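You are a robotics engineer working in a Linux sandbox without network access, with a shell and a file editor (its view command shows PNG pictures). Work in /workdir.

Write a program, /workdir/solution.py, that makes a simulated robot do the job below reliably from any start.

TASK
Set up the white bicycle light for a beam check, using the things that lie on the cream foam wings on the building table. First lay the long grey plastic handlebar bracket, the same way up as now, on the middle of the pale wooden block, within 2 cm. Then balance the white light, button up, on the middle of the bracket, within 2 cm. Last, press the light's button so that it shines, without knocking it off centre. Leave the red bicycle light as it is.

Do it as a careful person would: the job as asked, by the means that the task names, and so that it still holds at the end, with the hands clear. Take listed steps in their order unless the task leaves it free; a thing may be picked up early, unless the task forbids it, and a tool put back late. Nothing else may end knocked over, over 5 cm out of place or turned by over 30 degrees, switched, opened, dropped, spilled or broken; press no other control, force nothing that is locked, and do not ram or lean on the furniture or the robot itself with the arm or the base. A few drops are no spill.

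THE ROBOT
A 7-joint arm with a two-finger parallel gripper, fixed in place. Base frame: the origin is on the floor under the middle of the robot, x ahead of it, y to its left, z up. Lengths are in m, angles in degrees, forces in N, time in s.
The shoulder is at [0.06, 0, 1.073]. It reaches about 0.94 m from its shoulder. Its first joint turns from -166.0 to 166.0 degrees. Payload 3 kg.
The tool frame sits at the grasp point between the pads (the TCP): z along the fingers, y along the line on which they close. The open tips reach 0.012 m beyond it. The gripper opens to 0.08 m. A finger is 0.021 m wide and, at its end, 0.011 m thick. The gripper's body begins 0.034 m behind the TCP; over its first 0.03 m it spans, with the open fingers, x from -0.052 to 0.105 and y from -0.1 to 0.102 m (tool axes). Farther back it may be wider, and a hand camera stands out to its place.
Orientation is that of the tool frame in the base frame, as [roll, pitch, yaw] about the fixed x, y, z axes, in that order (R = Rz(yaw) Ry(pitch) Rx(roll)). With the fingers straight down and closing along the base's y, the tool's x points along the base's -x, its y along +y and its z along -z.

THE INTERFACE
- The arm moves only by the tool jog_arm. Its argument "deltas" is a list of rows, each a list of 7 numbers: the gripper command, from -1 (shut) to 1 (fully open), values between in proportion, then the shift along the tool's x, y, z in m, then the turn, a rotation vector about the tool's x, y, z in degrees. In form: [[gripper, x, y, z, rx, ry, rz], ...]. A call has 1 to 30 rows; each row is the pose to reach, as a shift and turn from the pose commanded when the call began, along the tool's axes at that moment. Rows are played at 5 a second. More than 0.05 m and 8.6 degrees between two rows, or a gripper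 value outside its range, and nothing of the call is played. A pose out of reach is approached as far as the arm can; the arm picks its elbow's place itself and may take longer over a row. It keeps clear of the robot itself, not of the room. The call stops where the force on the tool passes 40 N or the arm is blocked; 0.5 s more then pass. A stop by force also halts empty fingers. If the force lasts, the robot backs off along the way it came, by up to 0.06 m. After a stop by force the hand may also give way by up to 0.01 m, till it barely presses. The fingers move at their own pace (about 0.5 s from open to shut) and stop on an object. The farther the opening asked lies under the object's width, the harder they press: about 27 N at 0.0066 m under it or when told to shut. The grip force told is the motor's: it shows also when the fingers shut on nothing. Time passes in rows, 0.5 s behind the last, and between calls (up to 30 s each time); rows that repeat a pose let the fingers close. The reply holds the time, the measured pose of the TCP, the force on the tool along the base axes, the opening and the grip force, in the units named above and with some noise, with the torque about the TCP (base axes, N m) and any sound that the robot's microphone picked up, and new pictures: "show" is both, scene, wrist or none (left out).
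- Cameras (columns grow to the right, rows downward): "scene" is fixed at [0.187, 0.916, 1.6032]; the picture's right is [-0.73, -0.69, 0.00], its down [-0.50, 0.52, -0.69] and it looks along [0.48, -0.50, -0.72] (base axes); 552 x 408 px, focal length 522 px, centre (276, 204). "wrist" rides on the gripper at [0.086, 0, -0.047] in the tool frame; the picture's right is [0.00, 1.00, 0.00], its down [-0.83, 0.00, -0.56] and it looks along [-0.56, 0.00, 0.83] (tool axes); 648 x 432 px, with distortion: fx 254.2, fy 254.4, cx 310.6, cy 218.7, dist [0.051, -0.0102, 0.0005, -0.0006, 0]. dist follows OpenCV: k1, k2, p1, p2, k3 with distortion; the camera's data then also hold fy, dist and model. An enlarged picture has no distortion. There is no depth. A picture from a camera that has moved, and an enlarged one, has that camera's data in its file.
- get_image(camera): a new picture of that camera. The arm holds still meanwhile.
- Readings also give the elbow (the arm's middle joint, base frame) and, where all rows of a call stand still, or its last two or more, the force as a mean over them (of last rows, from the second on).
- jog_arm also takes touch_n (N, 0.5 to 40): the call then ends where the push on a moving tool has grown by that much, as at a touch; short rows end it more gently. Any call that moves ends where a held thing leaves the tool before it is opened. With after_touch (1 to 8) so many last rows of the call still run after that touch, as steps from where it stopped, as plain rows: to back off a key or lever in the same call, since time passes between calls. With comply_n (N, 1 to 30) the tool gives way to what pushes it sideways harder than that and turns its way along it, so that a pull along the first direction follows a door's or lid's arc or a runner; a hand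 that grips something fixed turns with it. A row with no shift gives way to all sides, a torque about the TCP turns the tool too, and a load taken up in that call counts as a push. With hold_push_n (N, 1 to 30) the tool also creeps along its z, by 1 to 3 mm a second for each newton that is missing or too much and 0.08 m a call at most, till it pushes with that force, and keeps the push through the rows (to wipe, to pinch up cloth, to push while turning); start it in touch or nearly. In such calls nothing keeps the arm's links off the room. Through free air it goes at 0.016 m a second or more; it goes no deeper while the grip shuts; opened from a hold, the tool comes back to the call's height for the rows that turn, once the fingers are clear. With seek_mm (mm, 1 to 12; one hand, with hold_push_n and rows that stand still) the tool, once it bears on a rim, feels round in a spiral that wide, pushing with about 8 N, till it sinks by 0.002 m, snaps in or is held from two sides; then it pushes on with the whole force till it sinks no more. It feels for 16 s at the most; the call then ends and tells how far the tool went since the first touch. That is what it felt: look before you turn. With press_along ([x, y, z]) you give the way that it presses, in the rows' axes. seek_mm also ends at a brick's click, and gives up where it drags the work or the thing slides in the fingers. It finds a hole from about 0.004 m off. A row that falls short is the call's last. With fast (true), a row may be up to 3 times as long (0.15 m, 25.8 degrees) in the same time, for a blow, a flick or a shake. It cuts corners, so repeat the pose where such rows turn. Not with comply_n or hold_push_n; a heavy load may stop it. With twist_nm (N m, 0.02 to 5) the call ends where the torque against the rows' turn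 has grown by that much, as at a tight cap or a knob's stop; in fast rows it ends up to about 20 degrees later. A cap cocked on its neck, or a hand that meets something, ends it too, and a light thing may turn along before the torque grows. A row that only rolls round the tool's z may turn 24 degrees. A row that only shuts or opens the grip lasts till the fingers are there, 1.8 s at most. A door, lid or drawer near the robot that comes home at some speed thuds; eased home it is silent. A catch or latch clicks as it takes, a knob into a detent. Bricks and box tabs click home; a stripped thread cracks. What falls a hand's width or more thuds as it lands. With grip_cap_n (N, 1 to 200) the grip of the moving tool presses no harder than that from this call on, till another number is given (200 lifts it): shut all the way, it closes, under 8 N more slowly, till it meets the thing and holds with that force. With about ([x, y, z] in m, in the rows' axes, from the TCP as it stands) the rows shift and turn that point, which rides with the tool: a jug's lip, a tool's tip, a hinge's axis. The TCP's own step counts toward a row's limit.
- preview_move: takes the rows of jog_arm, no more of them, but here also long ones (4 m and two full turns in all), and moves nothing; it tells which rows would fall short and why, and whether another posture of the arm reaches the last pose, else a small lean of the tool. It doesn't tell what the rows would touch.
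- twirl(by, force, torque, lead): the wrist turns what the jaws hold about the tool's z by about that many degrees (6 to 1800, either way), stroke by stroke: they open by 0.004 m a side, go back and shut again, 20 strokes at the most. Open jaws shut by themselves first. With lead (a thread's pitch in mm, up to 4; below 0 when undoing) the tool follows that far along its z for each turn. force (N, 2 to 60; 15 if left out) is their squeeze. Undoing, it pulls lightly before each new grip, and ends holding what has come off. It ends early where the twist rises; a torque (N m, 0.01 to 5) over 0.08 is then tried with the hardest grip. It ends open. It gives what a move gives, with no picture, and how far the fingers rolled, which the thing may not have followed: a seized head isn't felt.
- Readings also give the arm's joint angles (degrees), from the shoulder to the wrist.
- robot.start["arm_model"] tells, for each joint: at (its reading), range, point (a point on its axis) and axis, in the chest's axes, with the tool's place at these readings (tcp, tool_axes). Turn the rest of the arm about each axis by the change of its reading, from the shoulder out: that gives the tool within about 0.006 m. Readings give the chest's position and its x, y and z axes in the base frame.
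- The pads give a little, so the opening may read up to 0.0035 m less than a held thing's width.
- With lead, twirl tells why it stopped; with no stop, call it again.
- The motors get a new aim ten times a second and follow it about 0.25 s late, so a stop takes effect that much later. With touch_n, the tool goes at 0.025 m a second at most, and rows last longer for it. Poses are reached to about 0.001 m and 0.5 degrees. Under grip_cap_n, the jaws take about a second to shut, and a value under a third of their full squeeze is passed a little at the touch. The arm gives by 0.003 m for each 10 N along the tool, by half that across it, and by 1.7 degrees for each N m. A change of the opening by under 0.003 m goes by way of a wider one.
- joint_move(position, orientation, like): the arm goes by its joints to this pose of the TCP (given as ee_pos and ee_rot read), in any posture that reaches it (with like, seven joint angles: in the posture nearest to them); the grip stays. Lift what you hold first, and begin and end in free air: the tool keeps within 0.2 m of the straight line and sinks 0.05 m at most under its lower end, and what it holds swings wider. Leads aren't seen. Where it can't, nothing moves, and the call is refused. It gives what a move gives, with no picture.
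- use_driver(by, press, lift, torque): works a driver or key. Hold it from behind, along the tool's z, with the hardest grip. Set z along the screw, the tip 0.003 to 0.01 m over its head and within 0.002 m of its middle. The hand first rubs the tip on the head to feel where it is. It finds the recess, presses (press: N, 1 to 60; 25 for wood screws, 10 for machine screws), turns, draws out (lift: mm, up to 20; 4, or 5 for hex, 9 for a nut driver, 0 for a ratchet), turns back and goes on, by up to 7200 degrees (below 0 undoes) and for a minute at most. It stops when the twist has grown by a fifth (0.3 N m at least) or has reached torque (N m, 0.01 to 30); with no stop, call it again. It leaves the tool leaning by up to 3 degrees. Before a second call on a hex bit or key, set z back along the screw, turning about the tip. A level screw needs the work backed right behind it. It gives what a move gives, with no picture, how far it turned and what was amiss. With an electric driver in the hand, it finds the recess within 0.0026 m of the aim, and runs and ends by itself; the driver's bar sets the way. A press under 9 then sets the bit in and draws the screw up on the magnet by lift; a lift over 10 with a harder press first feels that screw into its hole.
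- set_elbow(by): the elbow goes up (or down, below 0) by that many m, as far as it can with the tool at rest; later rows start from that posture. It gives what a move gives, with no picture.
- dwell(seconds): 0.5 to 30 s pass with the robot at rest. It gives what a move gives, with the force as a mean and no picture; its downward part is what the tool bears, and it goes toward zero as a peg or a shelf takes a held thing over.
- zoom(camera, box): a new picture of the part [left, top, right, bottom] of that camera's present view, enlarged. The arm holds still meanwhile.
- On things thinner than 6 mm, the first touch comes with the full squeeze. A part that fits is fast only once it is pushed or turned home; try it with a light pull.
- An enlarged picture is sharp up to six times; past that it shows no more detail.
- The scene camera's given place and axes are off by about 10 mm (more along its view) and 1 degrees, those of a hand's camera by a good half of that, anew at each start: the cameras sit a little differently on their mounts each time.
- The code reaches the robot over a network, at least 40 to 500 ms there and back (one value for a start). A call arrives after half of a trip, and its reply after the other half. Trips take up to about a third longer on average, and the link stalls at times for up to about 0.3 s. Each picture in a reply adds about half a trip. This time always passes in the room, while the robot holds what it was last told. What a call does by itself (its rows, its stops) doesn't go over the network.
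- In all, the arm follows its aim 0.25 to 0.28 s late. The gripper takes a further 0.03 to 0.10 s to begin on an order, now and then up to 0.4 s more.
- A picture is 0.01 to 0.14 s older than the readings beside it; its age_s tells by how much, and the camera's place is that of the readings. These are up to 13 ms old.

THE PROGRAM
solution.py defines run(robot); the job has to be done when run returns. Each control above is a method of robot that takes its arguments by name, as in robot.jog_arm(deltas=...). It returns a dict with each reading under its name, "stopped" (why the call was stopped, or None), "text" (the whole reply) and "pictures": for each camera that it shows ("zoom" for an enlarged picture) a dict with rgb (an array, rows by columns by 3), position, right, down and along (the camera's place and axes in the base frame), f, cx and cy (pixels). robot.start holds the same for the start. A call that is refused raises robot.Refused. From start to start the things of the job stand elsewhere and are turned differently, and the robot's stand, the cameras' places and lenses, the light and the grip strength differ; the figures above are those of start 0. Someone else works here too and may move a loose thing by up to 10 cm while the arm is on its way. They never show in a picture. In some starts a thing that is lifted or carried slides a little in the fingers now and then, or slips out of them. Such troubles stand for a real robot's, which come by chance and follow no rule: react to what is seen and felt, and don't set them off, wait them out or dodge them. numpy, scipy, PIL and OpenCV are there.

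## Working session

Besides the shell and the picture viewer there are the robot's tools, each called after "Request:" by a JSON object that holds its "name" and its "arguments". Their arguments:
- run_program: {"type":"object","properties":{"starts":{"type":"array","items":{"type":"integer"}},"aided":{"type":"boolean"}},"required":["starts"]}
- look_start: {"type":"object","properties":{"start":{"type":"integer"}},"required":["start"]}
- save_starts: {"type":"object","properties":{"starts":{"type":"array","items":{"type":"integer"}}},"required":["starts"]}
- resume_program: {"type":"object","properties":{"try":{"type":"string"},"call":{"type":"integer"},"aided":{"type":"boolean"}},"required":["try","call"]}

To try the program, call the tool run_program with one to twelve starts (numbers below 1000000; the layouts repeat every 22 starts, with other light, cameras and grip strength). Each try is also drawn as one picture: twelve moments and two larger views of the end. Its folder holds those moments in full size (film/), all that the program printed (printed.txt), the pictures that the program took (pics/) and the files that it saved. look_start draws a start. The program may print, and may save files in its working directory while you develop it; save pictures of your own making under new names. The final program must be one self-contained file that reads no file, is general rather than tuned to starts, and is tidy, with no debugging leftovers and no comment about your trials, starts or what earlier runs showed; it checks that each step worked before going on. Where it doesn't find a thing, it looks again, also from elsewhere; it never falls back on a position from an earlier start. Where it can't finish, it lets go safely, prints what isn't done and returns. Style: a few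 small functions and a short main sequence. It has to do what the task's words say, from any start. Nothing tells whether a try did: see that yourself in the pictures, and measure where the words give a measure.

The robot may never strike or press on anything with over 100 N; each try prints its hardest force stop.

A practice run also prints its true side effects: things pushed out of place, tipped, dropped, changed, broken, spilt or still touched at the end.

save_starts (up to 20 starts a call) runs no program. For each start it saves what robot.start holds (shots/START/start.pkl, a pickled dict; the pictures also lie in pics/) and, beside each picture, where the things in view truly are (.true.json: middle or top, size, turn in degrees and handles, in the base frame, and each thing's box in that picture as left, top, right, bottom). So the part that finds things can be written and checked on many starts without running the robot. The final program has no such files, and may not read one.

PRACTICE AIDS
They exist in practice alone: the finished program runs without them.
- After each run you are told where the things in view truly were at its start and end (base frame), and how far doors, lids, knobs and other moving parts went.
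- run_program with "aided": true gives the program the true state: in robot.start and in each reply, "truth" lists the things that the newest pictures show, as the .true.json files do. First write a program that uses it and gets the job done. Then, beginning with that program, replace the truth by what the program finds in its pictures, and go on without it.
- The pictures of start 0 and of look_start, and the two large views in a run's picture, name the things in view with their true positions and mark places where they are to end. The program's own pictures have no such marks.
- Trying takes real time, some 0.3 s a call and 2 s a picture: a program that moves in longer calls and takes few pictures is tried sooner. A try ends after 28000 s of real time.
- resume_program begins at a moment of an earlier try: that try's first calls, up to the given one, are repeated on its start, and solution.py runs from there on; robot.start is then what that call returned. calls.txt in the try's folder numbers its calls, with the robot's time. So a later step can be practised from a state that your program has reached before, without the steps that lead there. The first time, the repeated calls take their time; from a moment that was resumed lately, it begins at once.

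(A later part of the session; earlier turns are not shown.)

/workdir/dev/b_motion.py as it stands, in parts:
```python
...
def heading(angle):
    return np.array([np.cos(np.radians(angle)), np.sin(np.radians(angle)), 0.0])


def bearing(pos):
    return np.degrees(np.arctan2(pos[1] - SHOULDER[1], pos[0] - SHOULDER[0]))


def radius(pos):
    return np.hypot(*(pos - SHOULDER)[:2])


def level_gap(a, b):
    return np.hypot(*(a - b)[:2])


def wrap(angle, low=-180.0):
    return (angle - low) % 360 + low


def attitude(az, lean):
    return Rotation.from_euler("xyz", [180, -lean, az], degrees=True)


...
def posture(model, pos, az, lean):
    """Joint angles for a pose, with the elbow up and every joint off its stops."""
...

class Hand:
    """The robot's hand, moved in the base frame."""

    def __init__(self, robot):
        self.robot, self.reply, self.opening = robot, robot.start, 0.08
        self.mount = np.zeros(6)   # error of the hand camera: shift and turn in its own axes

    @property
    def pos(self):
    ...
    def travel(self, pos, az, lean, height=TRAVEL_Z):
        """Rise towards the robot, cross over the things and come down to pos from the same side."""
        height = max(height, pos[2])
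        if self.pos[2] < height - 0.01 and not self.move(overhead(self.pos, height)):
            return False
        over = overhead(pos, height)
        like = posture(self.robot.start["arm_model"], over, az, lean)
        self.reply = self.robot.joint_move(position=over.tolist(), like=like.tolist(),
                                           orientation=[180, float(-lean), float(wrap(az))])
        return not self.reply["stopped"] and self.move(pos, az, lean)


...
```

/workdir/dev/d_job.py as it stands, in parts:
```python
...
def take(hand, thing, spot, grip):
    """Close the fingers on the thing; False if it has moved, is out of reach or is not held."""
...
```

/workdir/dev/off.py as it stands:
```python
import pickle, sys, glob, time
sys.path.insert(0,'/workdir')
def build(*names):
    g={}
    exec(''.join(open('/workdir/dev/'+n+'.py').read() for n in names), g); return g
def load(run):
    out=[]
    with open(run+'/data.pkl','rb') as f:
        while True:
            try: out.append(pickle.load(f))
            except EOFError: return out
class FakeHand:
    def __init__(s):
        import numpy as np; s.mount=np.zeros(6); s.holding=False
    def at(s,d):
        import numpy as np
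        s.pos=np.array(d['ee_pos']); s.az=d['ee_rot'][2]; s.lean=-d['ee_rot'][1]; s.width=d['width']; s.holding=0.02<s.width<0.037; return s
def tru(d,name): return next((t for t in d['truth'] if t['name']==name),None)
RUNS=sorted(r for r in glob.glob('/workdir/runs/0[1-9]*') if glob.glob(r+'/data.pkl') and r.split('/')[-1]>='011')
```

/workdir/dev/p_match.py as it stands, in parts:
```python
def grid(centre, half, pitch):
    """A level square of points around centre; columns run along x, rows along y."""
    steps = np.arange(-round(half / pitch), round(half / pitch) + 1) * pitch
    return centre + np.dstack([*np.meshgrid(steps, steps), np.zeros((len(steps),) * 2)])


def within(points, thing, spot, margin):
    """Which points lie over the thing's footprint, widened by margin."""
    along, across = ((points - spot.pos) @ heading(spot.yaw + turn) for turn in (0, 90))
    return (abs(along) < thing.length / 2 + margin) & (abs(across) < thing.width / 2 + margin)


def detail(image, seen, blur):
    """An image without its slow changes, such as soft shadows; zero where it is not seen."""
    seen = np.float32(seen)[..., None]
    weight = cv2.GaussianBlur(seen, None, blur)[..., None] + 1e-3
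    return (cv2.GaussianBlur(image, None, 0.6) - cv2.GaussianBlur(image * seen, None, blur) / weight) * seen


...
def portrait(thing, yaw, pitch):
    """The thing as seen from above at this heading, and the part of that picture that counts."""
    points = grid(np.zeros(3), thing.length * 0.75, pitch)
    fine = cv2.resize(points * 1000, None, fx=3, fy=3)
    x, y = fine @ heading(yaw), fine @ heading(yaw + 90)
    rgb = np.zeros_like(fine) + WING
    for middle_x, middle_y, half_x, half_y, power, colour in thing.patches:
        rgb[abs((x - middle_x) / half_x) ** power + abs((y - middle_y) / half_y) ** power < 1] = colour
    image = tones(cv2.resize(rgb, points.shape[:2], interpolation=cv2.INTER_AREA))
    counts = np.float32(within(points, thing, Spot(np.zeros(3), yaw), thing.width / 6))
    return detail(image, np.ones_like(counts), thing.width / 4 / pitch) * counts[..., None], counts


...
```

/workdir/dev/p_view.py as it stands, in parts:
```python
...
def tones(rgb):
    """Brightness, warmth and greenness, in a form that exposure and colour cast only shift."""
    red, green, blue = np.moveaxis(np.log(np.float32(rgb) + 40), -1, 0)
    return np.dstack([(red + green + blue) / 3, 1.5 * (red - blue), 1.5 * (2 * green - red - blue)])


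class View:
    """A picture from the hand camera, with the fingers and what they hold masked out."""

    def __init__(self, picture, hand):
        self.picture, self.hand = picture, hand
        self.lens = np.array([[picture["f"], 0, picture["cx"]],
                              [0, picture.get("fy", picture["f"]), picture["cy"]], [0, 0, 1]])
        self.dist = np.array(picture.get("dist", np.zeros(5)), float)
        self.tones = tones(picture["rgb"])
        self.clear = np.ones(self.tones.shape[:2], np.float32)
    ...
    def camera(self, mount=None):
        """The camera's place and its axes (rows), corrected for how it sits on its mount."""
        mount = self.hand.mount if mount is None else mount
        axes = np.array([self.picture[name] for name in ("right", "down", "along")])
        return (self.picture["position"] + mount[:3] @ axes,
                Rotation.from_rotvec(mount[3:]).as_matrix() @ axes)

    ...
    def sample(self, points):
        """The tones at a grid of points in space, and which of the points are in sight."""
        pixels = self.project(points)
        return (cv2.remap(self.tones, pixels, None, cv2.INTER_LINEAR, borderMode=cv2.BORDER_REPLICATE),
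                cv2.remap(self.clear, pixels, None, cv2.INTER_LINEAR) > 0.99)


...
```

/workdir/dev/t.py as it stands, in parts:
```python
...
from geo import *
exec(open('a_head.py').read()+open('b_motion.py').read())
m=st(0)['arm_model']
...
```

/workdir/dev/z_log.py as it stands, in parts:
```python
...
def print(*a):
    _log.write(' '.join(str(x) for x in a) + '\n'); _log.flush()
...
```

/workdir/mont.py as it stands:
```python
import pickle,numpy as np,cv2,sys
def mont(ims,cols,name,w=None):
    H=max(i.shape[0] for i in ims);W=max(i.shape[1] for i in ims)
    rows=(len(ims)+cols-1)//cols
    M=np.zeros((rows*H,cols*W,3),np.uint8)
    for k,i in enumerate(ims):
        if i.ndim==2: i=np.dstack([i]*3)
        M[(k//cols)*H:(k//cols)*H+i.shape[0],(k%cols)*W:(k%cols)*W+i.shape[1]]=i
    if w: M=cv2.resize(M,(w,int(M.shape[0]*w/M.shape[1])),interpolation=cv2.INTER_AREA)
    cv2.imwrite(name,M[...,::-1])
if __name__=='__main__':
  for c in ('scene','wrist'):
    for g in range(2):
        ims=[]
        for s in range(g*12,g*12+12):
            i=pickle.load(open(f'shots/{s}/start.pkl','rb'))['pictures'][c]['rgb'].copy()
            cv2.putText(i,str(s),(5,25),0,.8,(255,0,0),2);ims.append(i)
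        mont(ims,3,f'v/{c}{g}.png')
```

View /workdir/v/m.png

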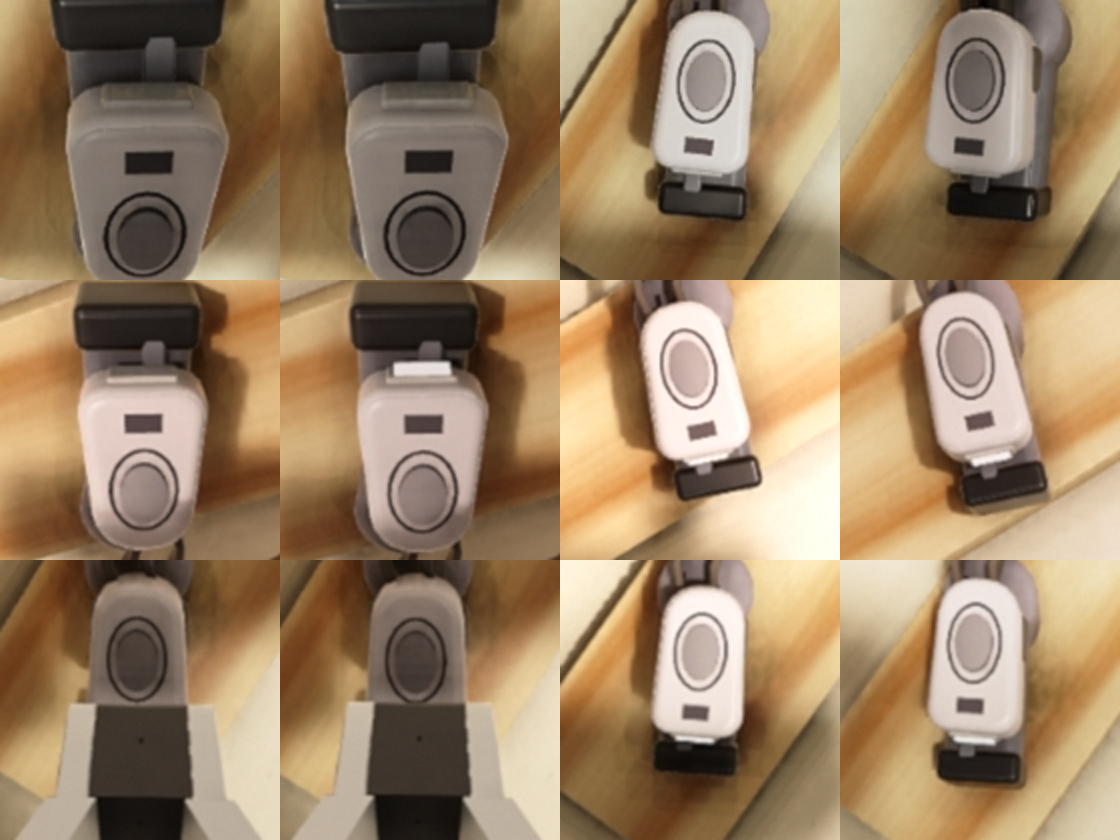

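```bash
cd /workdir/dev && cat > a_head.py <<'E'
"""Lay the bracket on the wooden block, balance the white light on it and switch the light on."""
from collections import namedtuple
from functools import cache, cached_property
from itertools import combinations, product

import cv2
import numpy as np
from scipy.optimize import least_squares
from scipy.spatial.transform import Rotation

UP = np.array([0.0, 0.0, 1.0])
SHOULDER = np.array([0.06, 0.0, 1.073])
CAMERA = np.array([0.086, 0.0, -0.047])   # hand camera in the tool frame
CAMERA_DOWN = 34                          # the lean at which that camera looks straight down
WING_Z = 0.89                             # rough height of the wings; true heights are measured
TRAVEL_Z = 1.0                            # the hand passes over everything on the wings here

# A Spot is the middle of a thing's top, the heading of its length, and raised points around it.
Spot = namedtuple("Spot", "pos yaw around", defaults=[np.zeros((0, 3))])
# A Grip is a hand pose, the width gripped, how far the thing's middle lies ahead of the TCP,
# and the thing's heading from the hand's.
Grip = namedtuple("Grip", "pos az lean width ahead turn")

# A Thing's look from above is painted on the wing's colour as patches, in mm: (x, y, half length,
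# half width, squareness, colour). It rests on the wing or at one of its other levels. Grips and
# ends are places for the fingers: (distance along it, width, dislike).
Thing = namedtuple("Thing", "name length width height strap levels patches grips ends")
WING = (222, 212, 188)
BLOCK = Thing("wooden block", 0.16, 0.09, 0.018, 0, (0,), (
    (0, 0, 80, 45, 30, (218, 193, 142)), (0, -35, 80, 8, 30, (202, 153, 90)),
    (0, 27, 80, 6, 30, (202, 154, 95)), (0, 9, 13, 13, 2, (184, 147, 90))), (), ())
BRACKET = Thing("bracket", 0.085, 0.036, 0.022, 0, (0, 0.018), (
    (4, 0, 30, 14, 30, (121, 115, 116)), (-24.5, 0, 17.5, 17.5, 2, (150, 138, 140)),
    (-27, -8.5, 4, 1, 30, (50, 44, 44)), (35.5, 0, 5.5, 15.5, 8, (44, 39, 36))),
    ((0.007, 0.028, 0), (-0.0245, 0.036, 2)), ((0.036, 0.032, 0), (-0.0245, 0.036, 0)))
LIGHT = Thing("white light", 0.05, 0.031, 0.017, 0.08, (0, 0.018, 0.04), (
    (33, -4.5, 12, 2, 8, (95, 84, 68)), (33, 9, 12, 2, 8, (95, 84, 68)),
    (0, 0, 24.5, 15, 4, (215, 207, 207)), (3, 0, 13, 9, 2, (75, 66, 64)),
    (3, 0, 11.7, 7.7, 2, (215, 207, 207)), (3, 0, 9.5, 6, 2, (167, 157, 157)),
    (-17, 0, 2.3, 4.5, 8, (95, 86, 88))),
    ((0, 0.03, 0), (-0.007, 0.03, 0.5), (0.007, 0.03, 0.5)), ())
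BUTTON, LENS = 0.003, -0.0265             # along the light, from its middle


class Unfinished(Exception):
    """The job cannot go on."""
E
python3 - <<'E'
s=open('b_motion.py').read()
i=s.index('class Hand:')
s=s[:i]+'''def line(start, goal, step=0.03):
    """Poses (x, y, z, az, lean) from start to goal, turning the way that the last joint allows."""
    start, goal = np.array(start, float), np.array(goal, float)
    twists = [wrap(pose[3] - bearing(pose[:3]), -309) for pose in (start, goal)]
    goal[3] = start[3] + twists[1] - twists[0] + wrap(bearing(goal[:3]) - bearing(start[:3]))
    span = goal - start
    count = int(max(np.linalg.norm(span[:3]) / step, np.hypot(*span[3:]) / 7.5)) + 1
    return list(np.linspace(start, goal, count + 1)[1:])


def overhead(pos, height):
    """The point at this height over pos; drawn in far out, where reach ends and furniture stands."""
    inward = np.clip(radius(pos) - 0.72, 0, height - pos[2])
    return pos + UP * (height - pos[2]) - heading(bearing(pos)) * inward


class Hand:
    """The robot's hand, moved in the base frame."""

    def __init__(self, robot):
        self.robot, self.reply, self.opening = robot, robot.start, 0.08
        self.mount = np.zeros(6)   # error of the hand camera: shift and turn in its own axes
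        self.views = []            # the first pictures, from which that error is found

    pos = property(lambda self: np.array(self.reply["ee_pos"]))
    az = property(lambda self: self.reply["ee_rot"][2])
    lean = property(lambda self: -self.reply["ee_rot"][1])
    pose = property(lambda self: np.array([*self.pos, self.az, self.lean]))
    width = property(lambda self: self.reply["grip_width"])
    holding = property(lambda self: self.opening == 0 and self.width > 0.01)

    def follow(self, path, **options):
        """Pass through the poses; True if nothing stopped the hand."""
        path = [*path, path[-1]]
        for first in range(0, len(path), 30):
            back = Rotation.from_euler("xyz", self.reply["ee_rot"], degrees=True).inv()
            part = path[first:first + 30]
            rows = [[self.opening / 0.04 - 1, *back.apply(pose[:3] - self.pos),
                     *(back * attitude(*pose[3:])).as_rotvec(degrees=True)] for pose in part]
            self.reply = self.robot.jog_arm(deltas=np.array(rows).tolist(), **options)
            if self.reply["stopped"] or np.linalg.norm(self.pos - part[-1][:3]) > 0.012:
                return False
        return True

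    def move(self, pos, step=0.03, **options):
        return self.follow(line(self.pose, [*pos, self.az, self.lean], step), **options)

    def feel(self, pos, force=4.0, step=0.005):
        """Go slowly to pos; True if the hand got there without touching anything."""
        return self.move(pos, step, touch_n=force)

    def open_to(self, opening):
        self.opening = opening
        self.reply = self.robot.jog_arm(deltas=[[opening / 0.04 - 1, 0, 0, 0, 0, 0, 0]] * 3)

    def travel(self, pos, az, lean):
        """Rise towards the robot, cross over the things and come down to pos from the same side."""
        height = max(TRAVEL_Z, pos[2])
        if self.pos[2] < height - 0.015:
            self.move(overhead(self.pos, height))
        over = overhead(pos, height)
        like = posture(self.robot.start["arm_model"], over, az, lean)
        try:
            self.reply = self.robot.joint_move(position=over.tolist(), like=like.tolist(),
                                               orientation=[180, float(-lean), float(wrap(az))])
        except self.robot.Refused:
            self.follow(line(self.pose, [*over, az, lean]))
        return level_gap(self.pos, over) < 0.03 and self.follow(line(self.pose, [*pos, az, lean]))
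'''
open('b_motion.py','w').write(s)
E
cat > c_see.py <<'E'


# ---------------------------------------------------------------- pictures

def tones(rgb):
    """Brightness, warmth and greenness, in a form that exposure and colour cast only shift."""
    red, green, blue = np.moveaxis(np.log(np.float32(rgb) + 40), -1, 0)
    return np.dstack([(red + green + blue) / 3, 1.5 * (red - blue), 1.5 * (2 * green - red - blue)])


class View:
    """A picture from the hand camera, with the fingers and what they hold masked out."""

    def __init__(self, hand, picture):
        self.hand, self.picture, self.tones = hand, picture, tones(picture["rgb"])
        self.lens = np.array([[picture["f"], 0, picture["cx"]],
                              [0, picture.get("fy", picture["f"]), picture["cy"]], [0, 0, 1]])
        self.dist = np.array(picture.get("dist", np.zeros(5)), float)
        hulls = [[(x, side * (hand.width / 2 + y), z) for x in (-0.013, 0.013) for y, z in
                  ((-0.002, 0.014), (0.014, 0.014), (0.034, -0.03), (-0.002, -0.03))] for side in (-1, 1)]
        if hand.holding:
            hulls.append(list(product((-0.045, 0.045), (-0.018, 0.018), (-0.006, 0.014))))
        clear = np.ones(self.tones.shape[:2], np.float32)
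        for hull in hulls:
            pixels = self.project(hand.pos + attitude(hand.az, hand.lean).apply(hull))
            cv2.fillConvexPoly(clear, cv2.convexHull(np.int32(pixels)), 0)
        clear[-20:] = 0
        self.clear = cv2.erode(clear, np.ones((7, 7) if hand.mount.any() else (45, 45)))

    def camera(self, mount):
        """The camera's place and its axes (rows), corrected for how it sits on its mount."""
        axes = np.array([self.picture[name] for name in ("right", "down", "along")])
        return (self.picture["position"] + mount[:3] @ axes,
                Rotation.from_rotvec(mount[3:]).as_matrix() @ axes)

    def project(self, points):
        eye, axes = self.camera(self.hand.mount)
        local = (points - eye) @ axes.T
        flat = np.clip(local[..., :2] / np.maximum(local[..., 2:], 1e-3), -2, 2)
        square = np.sum(flat ** 2, -1, keepdims=True)
        flat *= 1 + self.dist[0] * square + self.dist[1] * square ** 2
        return np.float32(flat * np.diag(self.lens)[:2] + self.lens[:2, 2])

    def sample(self, points):
        """The tones at a grid of points in space, and which of the points are in sight."""
        pixels = self.project(points)
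        return (cv2.remap(self.tones, pixels, None, cv2.INTER_LINEAR),
                cv2.remap(self.clear, pixels, None, cv2.INTER_LINEAR) > 0.99)

    @cached_property
    def features(self):
        """Sight lines, in the camera's axes, to distinct points, and codes to recognise them by."""
        sift = cv2.SIFT_create(1500, contrastThreshold=0.015)
        keys, codes = sift.detectAndCompute(self.picture["rgb"], np.uint8(self.clear))
        if len(keys) < 2:
            return np.zeros((2, 3)), np.zeros((2, 128), np.float32)
        flat = cv2.undistortPoints(np.array([key.pt for key in keys]), self.lens, self.dist)[:, 0]
        return np.c_[flat, np.ones(len(flat))], codes


def look(hand):
    return View(hand, hand.robot.get_image(camera="wrist")["pictures"]["wrist"])


def look_from(hand, eye, az, lean=CAMERA_DOWN):
    hand.travel(eye - attitude(az, lean).apply(CAMERA), az, lean)
    return look(hand)


def calibrate(hand, views):
    """Find how the camera sits on its mount: all sight lines to one point must meet."""
    if len(hand.views) >= 12:
        return
    hand.views += views
    pairs = []
    for one, two in combinations(hand.views, 2):
        (rays1, codes1), (rays2, codes2) = one.features, two.features
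        good = [best for best, second in cv2.BFMatcher().knnMatch(codes1, codes2, k=2)
                if best.distance < 0.75 * second.distance]
        pairs.append((one, rays1[[m.queryIdx for m in good]], two, rays2[[m.trainIdx for m in good]]))

    def misses(mount):
        for one, rays1, two, rays2 in pairs:
            (eye1, axes1), (eye2, axes2) = one.camera(mount), two.camera(mount)
            normal1, normal2 = np.cross(eye2 - eye1, rays1 @ axes1), np.cross(eye2 - eye1, rays2 @ axes2)
            yield np.sum(normal1 * (rays2 @ axes2), 1) / np.sqrt(np.sum(normal1 ** 2 + normal2 ** 2, 1) + 1e-6)

    spread = np.repeat([0.01, 0.02], 3)
    for noise in (0.015, 0.005, 0.002):
        fit = least_squares(lambda x: np.concatenate([*misses(x * spread), x * noise]) / noise,
                            hand.mount / spread, loss="cauchy", max_nfev=25)
        hand.mount = fit.x * spread


# ---------------------------------------------------------------- finding things

def grid(centre, half, pitch):
    """A level square of points around centre; columns run along x, rows along y."""
    steps = np.arange(-round(half / pitch), round(half / pitch) + 1) * pitch
    return centre + np.dstack([*np.meshgrid(steps, steps), np.zeros((len(steps),) * 2)])


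def within(points, thing, spot, margin=0.0):
    """Which points lie over the thing's footprint, widened by margin."""
    along, across = ((points - spot.pos) @ heading(spot.yaw + turn) for turn in (0, 90))
    return (abs(along) < thing.length / 2 + margin) & (abs(across) < thing.width / 2 + margin)


def detail(image, seen, blur):
    """An image without its slow changes, such as soft shadows; zero where it is not seen."""
    seen = np.float32(seen)[..., None]
    weight = cv2.GaussianBlur(seen, None, blur)[..., None] + 1e-3
    return (image - cv2.GaussianBlur(image * seen, None, blur) / weight) * seen


@cache
def portrait(thing, yaw, pitch):
    """The thing as seen from above at this heading, and the part of that picture that counts."""
    points = grid(np.zeros(3), thing.length * 0.75, pitch)
    fine = cv2.resize(points * 1000, None, fx=3, fy=3)
    x, y = fine @ heading(yaw), fine @ heading(yaw + 90)
    rgb = np.zeros_like(fine) + WING
    for middle_x, middle_y, half_x, half_y, power, colour in thing.patches:
        rgb[abs((x - middle_x) / half_x) ** power + abs((y - middle_y) / half_y) ** power < 1] = colour
    image = tones(cv2.resize(cv2.GaussianBlur(rgb, None, 1.5), points.shape[:2], interpolation=cv2.INTER_AREA))
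    counts = np.float32(within(points, thing, Spot(np.zeros(3), yaw), thing.width * MARGIN))
    return detail(image, np.ones_like(counts), thing.width * BLUR / pitch) * counts[..., None], counts
MARGIN, BLUR = 1 / 6, 1 / 4


def match(view, thing, centre, half, pitch, yaws, cover=()):
    """Level points around centre, how like the thing (up to 1) each looks, and at what heading."""
    points = grid(centre, half + round(thing.length * 0.75 / pitch) * pitch, pitch)
    image, seen = view.sample(points)
    bare = np.ones_like(seen)
    for other, spot in cover:
        bare &= ~within(points, other, spot, 0.003)
    image = detail(image, seen & bare, thing.width * BLUR / pitch)
    energy, scores = np.sum(image ** 2, -1), []
    for yaw in yaws:
        model, counts = portrait(thing, yaw % 360, pitch)
        power = np.sum(model ** 2, -1)
        shared, found, expected = (cv2.matchTemplate(a, b, cv2.TM_CCORR) for a, b in (
            (image, model), (energy, counts), (np.float32(bare), power)))
        scores.append(2 * shared / (found + np.maximum(expected, 0.6 * power.sum())))
    edge = len(model) // 2
    return points[edge:-edge, edge:-edge], np.max(scores, 0), np.array(yaws)[np.argmax(scores, 0)]


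def best(points, scores, yaws):
    at = np.unravel_index(scores.argmax(), scores.shape)
    return scores[at], Spot(points[at], int(yaws[at]))


def refine(view, thing, spot, half, cover=()):
    """The closest match near a spot, as (likeness, Spot)."""
    yaws = range(spot.yaw - 10, spot.yaw + 11, 2)
    return best(*match(view, thing, spot.pos, half, thing.width / 45, yaws, cover))


def relief(views, centre):
    """Points around centre on which the views agree; they lie on the edges and marks of things."""
    flat, heights, scores = grid(centre * [1, 1, 0], 0.17, 0.0012), WING_Z + np.arange(-0.012, 0.07, 0.0015), []
    for height in heights:
        samples = [view.sample(flat + UP * height) for view in views]
        samples = [(detail(image[..., :1], seen, 2).reshape(*seen.shape, -1)[..., 0], seen) for image, seen in samples]
        shared = sum(2 * a * b for (a, _), (b, _) in combinations(samples, 2))
        energy = sum(a * a * b_seen + b * b * a_seen for (a, a_seen), (b, b_seen) in combinations(samples, 2))
        scores.append(cv2.blur(shared, (7, 7)) / (cv2.blur(energy, (7, 7)) + 3e-4))
    sure = cv2.erode(np.max(scores, 0), np.ones((3, 3))) > 0.7
    return (flat + UP * heights[np.argmax(scores, 0)][..., None])[::2, ::2][sure[::2, ::2]]


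def recognise(views, centre):
    """The Spots of the things that close views show near centre, the uppermost things first."""
    points, spots, eye = relief(views, centre), {}, views[0].camera(views[0].hand.mount)[0]
    for thing in (LIGHT, BRACKET, BLOCK):
        tops = [np.array([*centre[:2], WING_Z + level + thing.height]) for level in thing.levels]
        _, spot = max((best(*match(views[0], thing, top, 0.13, thing.width / 18, range(0, 360, 10), spots.items()))
                       for top in tops), key=lambda found: found[0])
        own = within(points, thing, spot, -0.002)
        for other in spots:
            own &= ~within(points, other, spots[other], 0.005)
        if own.sum() >= 5:
            pos = eye + (spot.pos - eye) * (np.median(points[own, 2]) - eye[2]) / (spot.pos[2] - eye[2])
            score, spot = refine(views[0], thing, Spot(pos, spot.yaw), thing.width / 6, spots.items())
            SCORES[thing] = score, spot
            if score > 0.5:
                spots[thing] = spot
    ground = min((spot.pos[2] - thing.height for thing, spot in spots.items()), default=0)
    return {thing: spot._replace(around=points[points[:, 2] > ground + 0.012]) for thing, spot in spots.items()}
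SCORES = {}
E
sed -i 's/^def build(\*names):/def build(*names):/; s/s.holding=False/s.holding=False; s.views=[]/' off.py
cat > t6.py <<'E'
from off import *
G=build('a_head','b_motion','c_see'); globals().update(G)
np.set_printoptions(precision=1,suppress=True,linewidth=170)
NAME={BLOCK:'spruce block',BRACKET:'handlebar bracket',LIGHT:'white bicycle light'}
E
cat > t10.py <<'E'
from t6 import *
from mont import mont
M=pickle.load(open('mounts.pkl','rb')); ims=[]
for r in RUNS[1:]:
    D=load(r); h=FakeHand(); h.mount=M[r]
    for i in range(len(D)-2):
        if D[i]['tag'].startswith('over') and D[i+2]['tag'].startswith('side'):
            V=[View(h.at(d),d['pic']) for d in D[i:i+3]]; c=V[0].camera(h.mount)[0]; SCORES.clear(); t0=time.time()
            S=recognise(V,c); o=[]
            for th in (LIGHT,BRACKET,BLOCK):
                t=tru(D[i],NAME[th]); near=t and max(abs(np.array(t['centre'])-c)[:2])<0.12
                if th not in SCORES: o.append('%-30s'%('MISS' if near else '-')); continue
                sc,sp=SCORES[th]; e=t and (sp.pos-t['centre']-UP*th.height/2)*1e3
                o.append('%-30s'%('%.2f '%sc+('%s %d'%(np.int32(np.round(e)),wrap(sp.yaw-t['yaw'])) if t and np.hypot(*e[:2])<25 else 'false'+(' MISS' if near else ''))))
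            print(r[-3:],D[i]['tag'][5:8],*o,'%.1fs'%(time.time()-t0))
            if len(ims)<8 and r[-2:] in ('16','10') and S:
                P=grid(np.array([*c[:2],0.91]),0.17,0.0011); im=cv2.remap(D[i]['pic']['rgb'],V[0].project(P),None,cv2.INTER_LINEAR)
                for p in list(S.values())[0].around:
                    col=cv2.applyColorMap(np.uint8([[np.clip((p[2]-0.89)/0.07*255,0,255)]]),cv2.COLORMAP_JET)[0,0,::-1]; u=np.int32((p[:2]-P[0,0,:2])/0.0011); im[u[1]:u[1]+2,u[0]:u[0]+2]=col
                ims.append(im[::-1])
mont(ims,4,'/workdir/v/m.png')
E
python3 t10.py
```

```text
Still running in the background as job /tmp/bash_jobs.1000/ce969b28fa68 (pid 2707).
```

View /workdir/v/m.png

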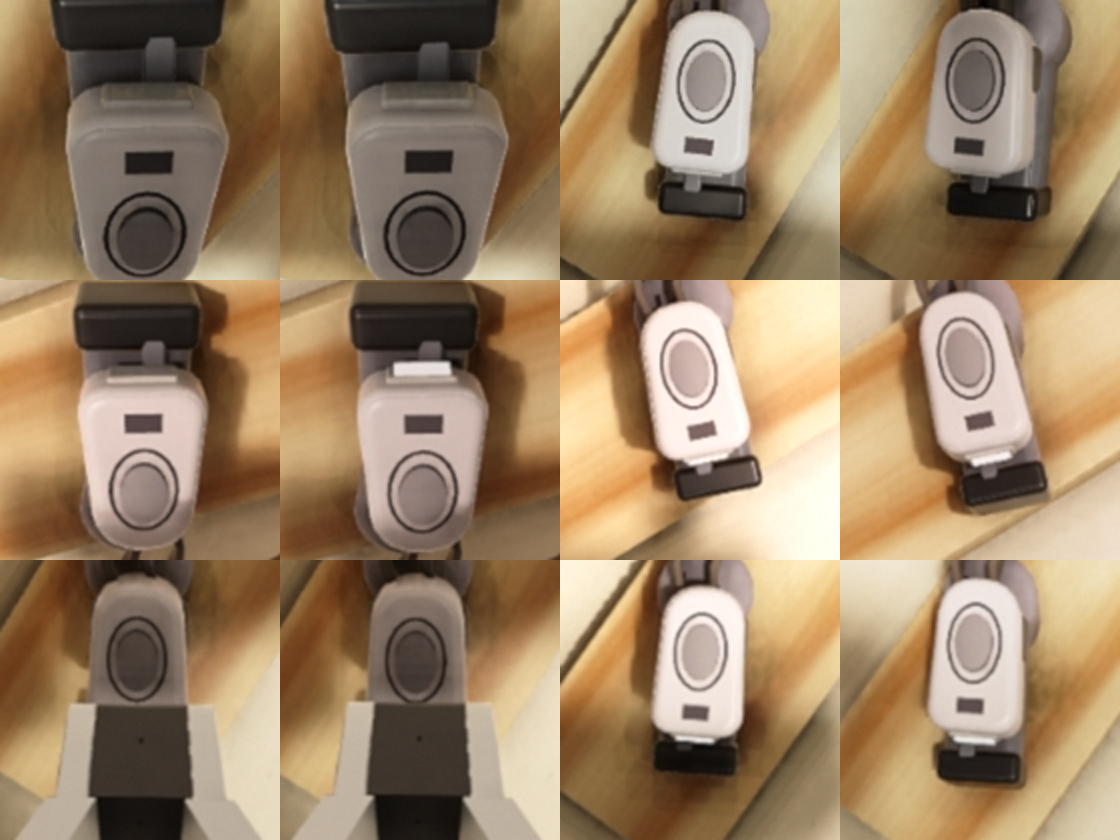

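```bash
kill -- -$(cat /tmp/bash_jobs.1000/ce969b28fa68/pid); cd /workdir/dev && python3 - <<'E'
s=open('c_see.py').read()
s=s.replace('''    seen = np.float32(seen)[..., None]
    weight = cv2.GaussianBlur(seen, None, blur)[..., None] + 1e-3
    return (image - cv2.GaussianBlur(image * seen, None, blur) / weight) * seen
''','''    seen = np.float32(seen)
    weight = cv2.GaussianBlur(seen, None, blur) + 1e-3
    return np.dstack([(layer - cv2.GaussianBlur(layer * seen, None, blur) / weight) * seen
                      for layer in cv2.split(image)])
''')
s=s.replace("(detail(image[..., :1], seen, 2).reshape(*seen.shape, -1)[..., 0], seen)","(detail(image[..., 0], seen, 2)[..., 0], seen)")
open('c_see.py','w').write(s)
E
timeout 500 python3 t10.py
```

```text
t10 spr 0.21 false                     0.45 false                     0.73 [1 2 0] -3                10.6s
t10 han -                              0.70 [ 1  1 -5] 0              0.53 false                     8.4s
t10 spr 0.20 false                     0.47 false MISS                0.50 [1 4 1] -1                7.9s
t10 han -                              0.33 false MISS                0.50 [ 0 11  0] 179            7.5s
t10 han 0.20 false                     0.33 false MISS                0.50 [2 3 0] -1                7.2s
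t10 whi 0.38 [1 2 1] -2                -                              -                              7.2s
t10 han -                              0.40 false MISS                0.49 [2 3 1] -1                6.5s
t10 whi -                              -                              -                              6.2s
t10 whi MISS                           -                              0.00 false                     5.9s
t16 spr 0.20 false                     0.40 false                     0.76 [-2 -2 -1] -1             8.3s
t16 han 0.14 false                     0.71 [-1 -2 -4] 0              0.55 false                     6.8s
t16 han -                              0.71 [ 0 -1 -5] 0              0.52 false                     7.4s
t16 spr 0.25 false                     0.48 false MISS                0.48 [-1  2 -1] -1             9.6s
t16 han 0.22 false                     0.45 false MISS                0.47 [-1 -1 -1] -1             8.4s
t16 han 0.23 false                     0.47 false MISS                0.45 [-1 -1 -1] -1             8.8s
t16 whi 0.06 false MISS                0.24 false                     0.26 false                     8.0s
t16 han MISS                           0.52 false MISS                0.47 [ 1 -2 -1] -1             7.5s
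t16 whi MISS                           0.54 false MISS                0.49 [ 1 -1 -1] -1             8.3s
t16 whi MISS                           0.50 false MISS                0.46 [ 0 -2  0] -1             7.4s
t17 spr 0.25 false                     -                              0.66 [-1  1  0] -1             8.2s
t17 han 0.23 false                     0.54 [-1  0 -3] 0              0.56 false                     8.2s
t17 spr 0.08 false                     MISS                           0.52 false MISS                6.9s
t17 han -                              -                              0.58 false                     5.7s
t17 han 0.07 false                     MISS                           0.52 false MISS                5.9s
t17 han 0.25 false                     0.37 false MISS                0.52 false MISS                8.2s
t17 whi 0.30 false MISS                0.41 false                     0.24 false                     8.3s
t17 han MISS                           0.45 false MISS                0.51 false MISS                6.5s
t17 whi MISS                           0.48 false MISS                0.52 false MISS                6.7s
t17 whi MISS                           0.47 false MISS                0.51 false MISS                6.6s
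t19 spr 0.17 false                     0.50 false                     0.67 [3 0 1] -1                8.0s
t19 han 0.04 false                     0.64 false MISS                0.46 false                     7.3s
t19 spr 0.17 false                     0.48 false                     0.66 [ 2 -1  1] -1             6.2s
t19 han -                              0.70 [ 1  2 -1] 1              0.49 false                     7.2s
t19 han -                              0.71 [ 1  3 -1] 3              0.48 false                     7.7s
t19 spr 0.17 false                     0.48 false MISS                0.52 false MISS                6.1s
t19 han -                              0.42 false MISS                0.55 false MISS                5.7s
t19 han -                              0.44 false MISS                0.56 false MISS                5.5s
t19 whi 0.46 [2 0 1] 1                 0.43 false                     0.45 false                     5.3s
rt6 spr 0.26 false                     0.32 false                     0.69 [-2  1 -2] -2             5.8s
rt6 han -                              0.70 [-2  0 -4] 0              0.51 false                     5.6s
rt6 han 0.25 false                     0.62 [-5 -2 -4] 7              0.51 false                     7.4s
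rt6 han 0.17 false                     0.72 [-1 -1 -4] 1              0.53 false                     7.5s
rt7 spr 0.16 false                     0.36 false                     0.66 [-1 -1 -3] -1             7.8s
rt7 han 0.23 false                     0.44 false MISS                0.54 false                     7.2s
rt7 spr 0.15 false                     0.48 false MISS                0.56 false MISS                7.8s
rt7 han 0.15 false                     0.50 false MISS                0.54 false MISS                7.3s
rt7 han 0.11 false                     0.48 false MISS                0.52 false MISS                6.6s
rt7 whi 0.31 false MISS                -                              0.29 false                     7.2s
rt7 whi 0.26 false MISS                -                              0.25 false                     8.0s
rt7 whi 0.49 [1 2 0] -1                0.48 false                     0.38 false                     7.3s
```

```bash
cd /workdir/dev && python3 - <<'E'
s=open('c_see.py').read()
i=s.index('def detail(')
s=s[:i]+'''def edges(image):
    """The direction of the edge at each pixel, whichever side is the darker; zero where it is plain."""
    image = cv2.GaussianBlur(image, None, 0.7)
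    dx, dy = (cv2.Sobel(image, cv2.CV_32F, *order, scale=1 / 8) for order in ((1, 0), (0, 1)))
    strength = np.sum(dx * dx + dy * dy, -1) + TAU ** 2
    return np.dstack([np.sum(dx * dx - dy * dy, -1), np.sum(2 * dx * dy, -1)]) / strength[..., None]
TAU = 0.02


@cache
def portrait(thing, yaw, pitch):
    """The thing as seen from above at this heading: its tones, its edges and its inner part."""
    fine = cv2.resize(grid(np.zeros(3), thing.length * 0.65, pitch) * 1000, None, fx=3, fy=3)
    x, y = fine @ heading(yaw), fine @ heading(yaw + 90)
    rgb = np.zeros_like(fine) + WING
    for middle_x, middle_y, half_x, half_y, power, colour in thing.patches:
        rgb[abs((x - middle_x) / half_x) ** power + abs((y - middle_y) / half_y) ** power < 1] = colour
    image = tones(cv2.resize(rgb, None, fx=1 / 3, fy=1 / 3, interpolation=cv2.INTER_AREA))
    inner = cv2.erode(np.uint8(np.any(rgb != WING, -1)), np.ones((9, 9)))[1::3, 1::3] > 0
    return image, edges(image), inner


def match(view, thing, centre, half, pitch, yaws, cover=(), count=1):
    """The best few places for the thing in a level square, as (likeness up to 1, Spot)."""
    size = len(portrait(thing, 0, pitch)[0])
    points = grid(centre, half + size // 2 * pitch, pitch)
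    image, seen = view.sample(points)
    bare = np.ones_like(seen)
    for other, spot in cover:
        bare &= ~within(points, other, spot, 0.003)
    usable = cv2.erode(np.uint8(seen & bare), np.ones((3, 3))) > 0
    field = edges(image) * usable[..., None]
    votes = np.array([cv2.matchTemplate(field, portrait(thing, yaw % 360, pitch)[1], cv2.TM_CCORR) for yaw in yaws])
    found = []
    for _ in range(count):
        turn, row, column = np.unravel_index(votes.argmax(), votes.shape)
        window = np.s_[row:row + size, column:column + size]
        model, model_edges, inner = portrait(thing, yaws[turn] % 360, pitch)
        outline = votes.max() / max(np.sum(model_edges[bare[window]] ** 2), np.sum(model_edges ** 2) / 2)
        shown, painted = (tone[inner & usable[window]][:, thing.tone] for tone in (image[window], model))
        pattern = 0
        if len(shown) > inner.sum() / 5:
            pattern = 2 * np.cov(shown, painted)[0, 1] / (shown.var() + painted.var() + 1e-6)
        PARTS.append((outline, pattern))
        found.append(((outline + pattern) / 2, Spot(points[window][size // 2, size // 2], yaws[turn])))
        votes[:, max(row - 6, 0):row + 7, max(column - 6, 0):column + 7] = 0
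    return found
PARTS = []


def likest(matches):
    return max(matches, key=lambda found: found[0])


def refine(view, thing, spot, half, cover=()):
    """The closest match near a spot, as (likeness, Spot)."""
    return match(view, thing, spot.pos, half, thing.width / 45, range(spot.yaw - 10, spot.yaw + 11, 2), cover)[0]


def relief(views, centre):
    """Points around centre on which the views agree; they lie on the edges and marks of things."""
    flat = grid(centre * [1, 1, 0], 0.17, 0.0013)
    heights, scores = WING_Z + np.arange(-0.012, 0.07, 0.002), []
    for height in heights:
        samples = [view.sample(flat + UP * height) for view in views]
        marks = [((image - cv2.blur(image, (7, 7)))[..., 0] * seen, seen) for image, seen in samples]
        shared = sum(2 * a * b for (a, _), (b, _) in combinations(marks, 2))
        energy = sum(a * a * b_seen + b * b * a_seen for (a, a_seen), (b, b_seen) in combinations(marks, 2))
        scores.append(cv2.blur(shared, (7, 7)) / (cv2.blur(energy, (7, 7)) + 3e-4))
    sure = cv2.erode(np.max(scores, 0), np.ones((3, 3))) > 0.7
    return (flat + UP * heights[np.argmax(scores, 0)][..., None])[::2, ::2][sure[::2, ::2]]


def recognise(views, centre):
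    """The Spots of the things that close views show near centre, the uppermost things first."""
    points, spots, eye = relief(views, centre), {}, views[0].camera(views[0].hand.mount)[0]
    for thing in (LIGHT, BRACKET, BLOCK):
        tops = [np.array([*centre[:2], WING_Z + level + thing.height]) for level in thing.levels]
        _, spot = likest(found for top in tops for found in
                         match(views[0], thing, top, 0.13, thing.width / 22, range(0, 360, 8), spots.items(), 6))
        own = within(points, thing, spot, -0.002)
        for other in spots:
            own &= ~within(points, other, spots[other], 0.005)
        if own.sum() >= 5:
            pos = eye + (spot.pos - eye) * (np.median(points[own, 2]) - eye[2]) / (spot.pos[2] - eye[2])
            score, spot = refine(views[0], thing, Spot(pos, spot.yaw), thing.width / 6, spots.items())
            SCORES[thing] = score, spot, PARTS[-1]
            if score > 0.5:
                spots[thing] = spot
    ground = min((spot.pos[2] - thing.height for thing, spot in spots.items()), default=0)
    return {thing: spot._replace(around=points[points[:, 2] > ground + 0.012]) for thing, spot in spots.items()}
SCORES = {}
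'''
open('c_see.py','w').write(s)
s=open('a_head.py').read()
s=s.replace("strap levels patches","strap levels tone patches").replace("0.018, 0, (0,), (","0.018, 0, (0,), 1, (").replace("(0, 0.018), (\n","(0, 0.018), 0, (\n").replace("(0, 0.018, 0.04), (\n","(0, 0.018, 0.04), 0, (\n")
open('a_head.py','w').write(s)
s=open('t10.py').read()
s=s.replace("sc,sp=SCORES[th]","sc,sp,pp=SCORES[th]").replace("'%.2f '%sc+","'%d/%d '%(pp[0]*100,pp[1]*100)+").replace("%-30s","%-22s").replace("'false'","'F'")
s=s.replace("        if D[i]['tag'].startswith('over') and D[i+2]['tag'].startswith('side'):","        key=(D[i]['tag'],str(np.round(D[i]['ee_pos'],2)))\n        if D[i]['tag'].startswith('over') and D[i+2]['tag'].startswith('side') and key not in done and not done.add(key):").replace("ims=[]","ims=[]; done=set()")
open('t10.py','w').write(s)
E
timeout 560 python3 t10.py
```

```text
t10 spr 41/14 F                38/2 F                 85/74 [1 1 0] -1       7.6s
t10 han 82/-6 F                80/78 [ 1  1 -4] 0     35/77 F                4.9s
t10 han 29/25 F                87/86 [ 0  1 -3] -1    81/71 [1 1 0] -1       5.8s
t10 whi 81/63 [0 1 0] 2        -                      22/-6 F                4.4s
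t10 whi MISS                   -                      -                      4.0s
t16 spr 45/9 F                 37/9 F                 81/70 [ 0 -1 -2] -1    5.6s
t16 han 82/-12 F               80/79 [-1  0 -5] 0     30/4 F                 5.1s
t16 han 34/12 F                84/80 [-2  0 -4] 1     73/27 [ 0  1 -2] -179  5.5s
t16 whi 88/78 [ 0  0 -2] 1     34/31 F                45/54 F                6.0s
t16 whi 80/77 [-1 -1 -1] 0     40/72 F MISS           61/46 [1 0 0] -3       5.1s
t17 spr 47/12 F                28/50 F                78/59 [-1  2  0] -3    5.6s
t17 han 41/0 F                 84/77 [-1  1 -3] 0     36/15 F                5.5s
t17 han 30/18 F                90/87 [-2  0 -2] -1    70/35 [0 3 2] -177     4.4s
t17 whi 86/70 [-2  1  1] 0     30/46 F MISS           68/43 [-1  0  2] 1     5.0s
t19 spr 45/8 F                 32/71 F                82/73 [ 2 -1  2] -1    5.5s
t19 han 80/-3 F                82/84 [ 2  1 -2] 0     29/24 F                5.7s
t19 han 32/8 F                 89/92 [2 1 0] 0        75/61 [3 0 4] -1       5.4s
t19 whi 84/85 [2 0 2] -1       23/-7 F                31/20 F                6.1s
rt6 han 79/-7 F                81/78 [-1  1 -4] 0     42/63 F                6.0s
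rt7 spr 37/16 F                35/48 F                84/65 [ 1  0 -2] -1    5.0s
rt7 han 36/17 F                87/88 [-1  1 -4] -1    76/17 [-1 -1  0] -179  5.2s
rt7 whi 77/80 [ 1  1 -1] 2     -                      26/16 F                4.7s
rt7 whi 86/86 [1 2 0] 1        30/-21 F               19/46 F                4.9s
```

```bash
cd /workdir/dev && python3 - <<'E'
s=open('c_see.py').read()
s=s.replace('''    votes = np.array([cv2.matchTemplate(field, portrait(thing, yaw % 360, pitch)[1], cv2.TM_CCORR) for yaw in yaws])
''','''    votes = np.array([outline_match(field, bare, portrait(thing, yaw % 360, pitch)[1]) for yaw in yaws])
''')
s=s.replace('''        model, model_edges, inner = portrait(thing, yaws[turn] % 360, pitch)
        outline = votes.max() / max(np.sum(model_edges[bare[window]] ** 2), np.sum(model_edges ** 2) / 2)
''','''        model, _, inner = portrait(thing, yaws[turn] % 360, pitch)
        outline = votes.max()
''')
s=s.replace("found.append(((outline + pattern) / 2,","found.append((min(outline, pattern + 0.25),")
s=s.replace("votes[:, max(row - 6, 0):row + 7, max(column - 6, 0):column + 7] = 0","votes[abs(wrap(np.array(yaws) - yaws[turn])) < 90, max(row - 6, 0):row + 7, max(column - 6, 0):column + 7] = 0")
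s=s.replace('''def match(view''','''def outline_match(field, bare, outline):
    """What share of an outline's uncovered edges is present, for each place it may take."""
    power = np.sum(outline ** 2, -1)
    expected = power.sum() if bare.all() else cv2.matchTemplate(np.float32(bare), power, cv2.TM_CCORR)
    return cv2.matchTemplate(field, outline, cv2.TM_CCORR) / np.maximum(expected, 0.45 * power.sum())


def match(view''')
open('c_see.py','w').write(s)
s=open('a_head.py').read()
s=s.replace('0.085, 0.036, 0.022,','0.085, 0.036, 0.019,')
open('a_head.py','w').write(s)
E
cat > t11.py <<'E'
from t6 import *
M=pickle.load(open('mounts.pkl','rb'))
HT={BLOCK:.018,BRACKET:.019,LIGHT:.017}; HH={BLOCK:.009,BRACKET:.008,LIGHT:.0085}
for r in RUNS:
    D=load(r); h=FakeHand(); V=[View(h.at(d),d['pic']) for d in D[:3]]; h.mount=M[r]; o=[]; t0=time.time()
    for th in (BLOCK,BRACKET,LIGHT):
        T=next(t for d in D for t in d['truth'] if t['name']==NAME[th]); c=np.array(T['centre']); o.append('|')
        for v in V:
            eye,ax=v.camera(h.mount); cen=eye+ax[2]*(WING_Z+th.height-eye[2])/ax[2][2]
            P=match(v,th,cen,0.36,th.width/20,range(0,360,10),(),10)
            good=[s for s,sp in P if level_gap(sp.pos,c)<0.03]; bad=[s for s,sp in P if level_gap(sp.pos,c)>=0.03]
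            o.append('%2d/%2d'%(100*max(good,default=0),100*max(bad)))
    print(r[-3:],*o,'%.0fs'%(time.time()-t0)); o=[]
    for d in D:
        if d['tag'].startswith(('check','before')):
            th=next((t for t in NAME if NAME[t]==d['tag'][6:]),LIGHT); t=tru(d,NAME[th])
            if not t: continue
            v=View(h.at(d),d['pic']); sp=Spot(np.array(t['centre'])+UP*HH[th],int(t['yaw']))
            s,q=refine(v,th,sp,0.025); o.append('%s %d/%d %.0fmm'%(th.name[:3],PARTS[-1][0]*100,PARTS[-1][1]*100,level_gap(q.pos,sp.pos)*1e3))
    print('    ',', '.join(o[:7]))
E
timeout 560 python3 t11.py; timeout 200 python3 t10.py | grep -E "whi|han" | cut -c1-80 | head -18
```

```text
t12 |  0/49 65/47  0/53 | 59/47 53/60  0/62 | 58/49 57/20  0/28 13s
     bra 74/85 1mm, bra 78/76 1mm, woo 23/74 6mm, whi 77/79 1mm, whi 63/44 2mm, whi 72/60 1mm, whi 67/68 1mm
t10 | -6/45 90/56 82/51 |  0/60 71/55  0/66 |  0/48  0/50  0/49 14s
     bra 73/72 1mm, woo 22/54 9mm, whi 69/59 1mm
t16 | -1/36 86/56 85/51 |  0/55 75/51 65/61 |  0/45  0/49 42/46 14s
     bra 77/73 1mm, bra 55/18 1mm, woo 9/0 9mm, whi 72/54 2mm, bra 26/0 6mm, whi 69/58 3mm
t17 | 59/48 80/52 41/45 |  0/50  0/52 81/67 | 70/54 78/50  0/14 10s
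     bra 76/68 2mm, woo 32/24 8mm, whi 74/49 2mm, bra 10/21 35mm, whi 35/60 2mm
t19 | 62/42 83/45 64/48 |  0/50  0/57  0/59 | 56/50  0/49 78/27 13s
     bra 75/81 2mm, bra 79/77 2mm, woo 27/-11 13mm, whi 79/66 2mm
rt6 |  0/48 91/56 87/49 |  0/41 77/59 76/59 |  0/46  0/49 77/47 11s
     bra 10/-47 26mm
rt7 |  0/43 80/43 60/43 |  0/47  0/51 83/64 | 67/28  0/47 60/48 13s
     bra 81/69 1mm, woo 36/-23 8mm, whi 0/0 34mm, whi 79/80 2mm
t10 han 85/-7 F                80/78 [ 0  2 -2] 0     37/36 F                5.8
t10 han 28/14 F                87/87 [ 0  1 -1] -1    81/71 [1 1 0] -1       6.1
t10 whi 81/63 [0 1 0] 2        38/4 F                 22/-7 F                6.4
t10 whi MISS                   -                      -                      3.8
t16 han 83/-19 F               80/79 [ 0 -1 -3] 0     37/27 F                5.6
t16 han 38/13 F                84/84 [-1 -1 -2] -1    72/68 [ 0 -1 -2] -1    5.5
t16 whi 88/78 [ 0  0 -2] 1     34/52 F                45/54 F                5.7
t16 whi 81/73 [-1 -1 -1] 0     65/47 [-1 -1  0] 1     68/62 [ 1  0 -2] -1    5.3
t17 han 41/-2 F                84/77 [-1  1 -1] 0     45/17 F                5.8
t17 han 30/19 F                90/86 [-2  0  0] -1    70/35 [0 3 2] -177     4.9
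t17 whi 86/70 [-2  1  1] 0     MISS                   69/39 [-1  2  2] -1    6.8
t19 han 84/-9 F                82/83 [2 1 0] 0        34/18 F                4.5
t19 han 32/8 F                 89/92 [2 1 2] 0        75/61 [3 0 4] -1       6.5
t19 whi 84/85 [2 0 2] -1       17/18 F                31/13 F                6.4
rt6 han 82/-22 F               81/78 [-2  0 -2] 0     38/5 F                 5.3
rt7 han 36/17 F                86/89 [ 0  1 -2] -1    76/18 [-1 -1  0] -179  5.4
rt7 whi 77/80 [ 1  1 -1] 2     45/19 F                28/18 F                5.9
rt7 whi 86/86 [1 2 0] 1        19/-36 F               20/-3 F                5.9
```

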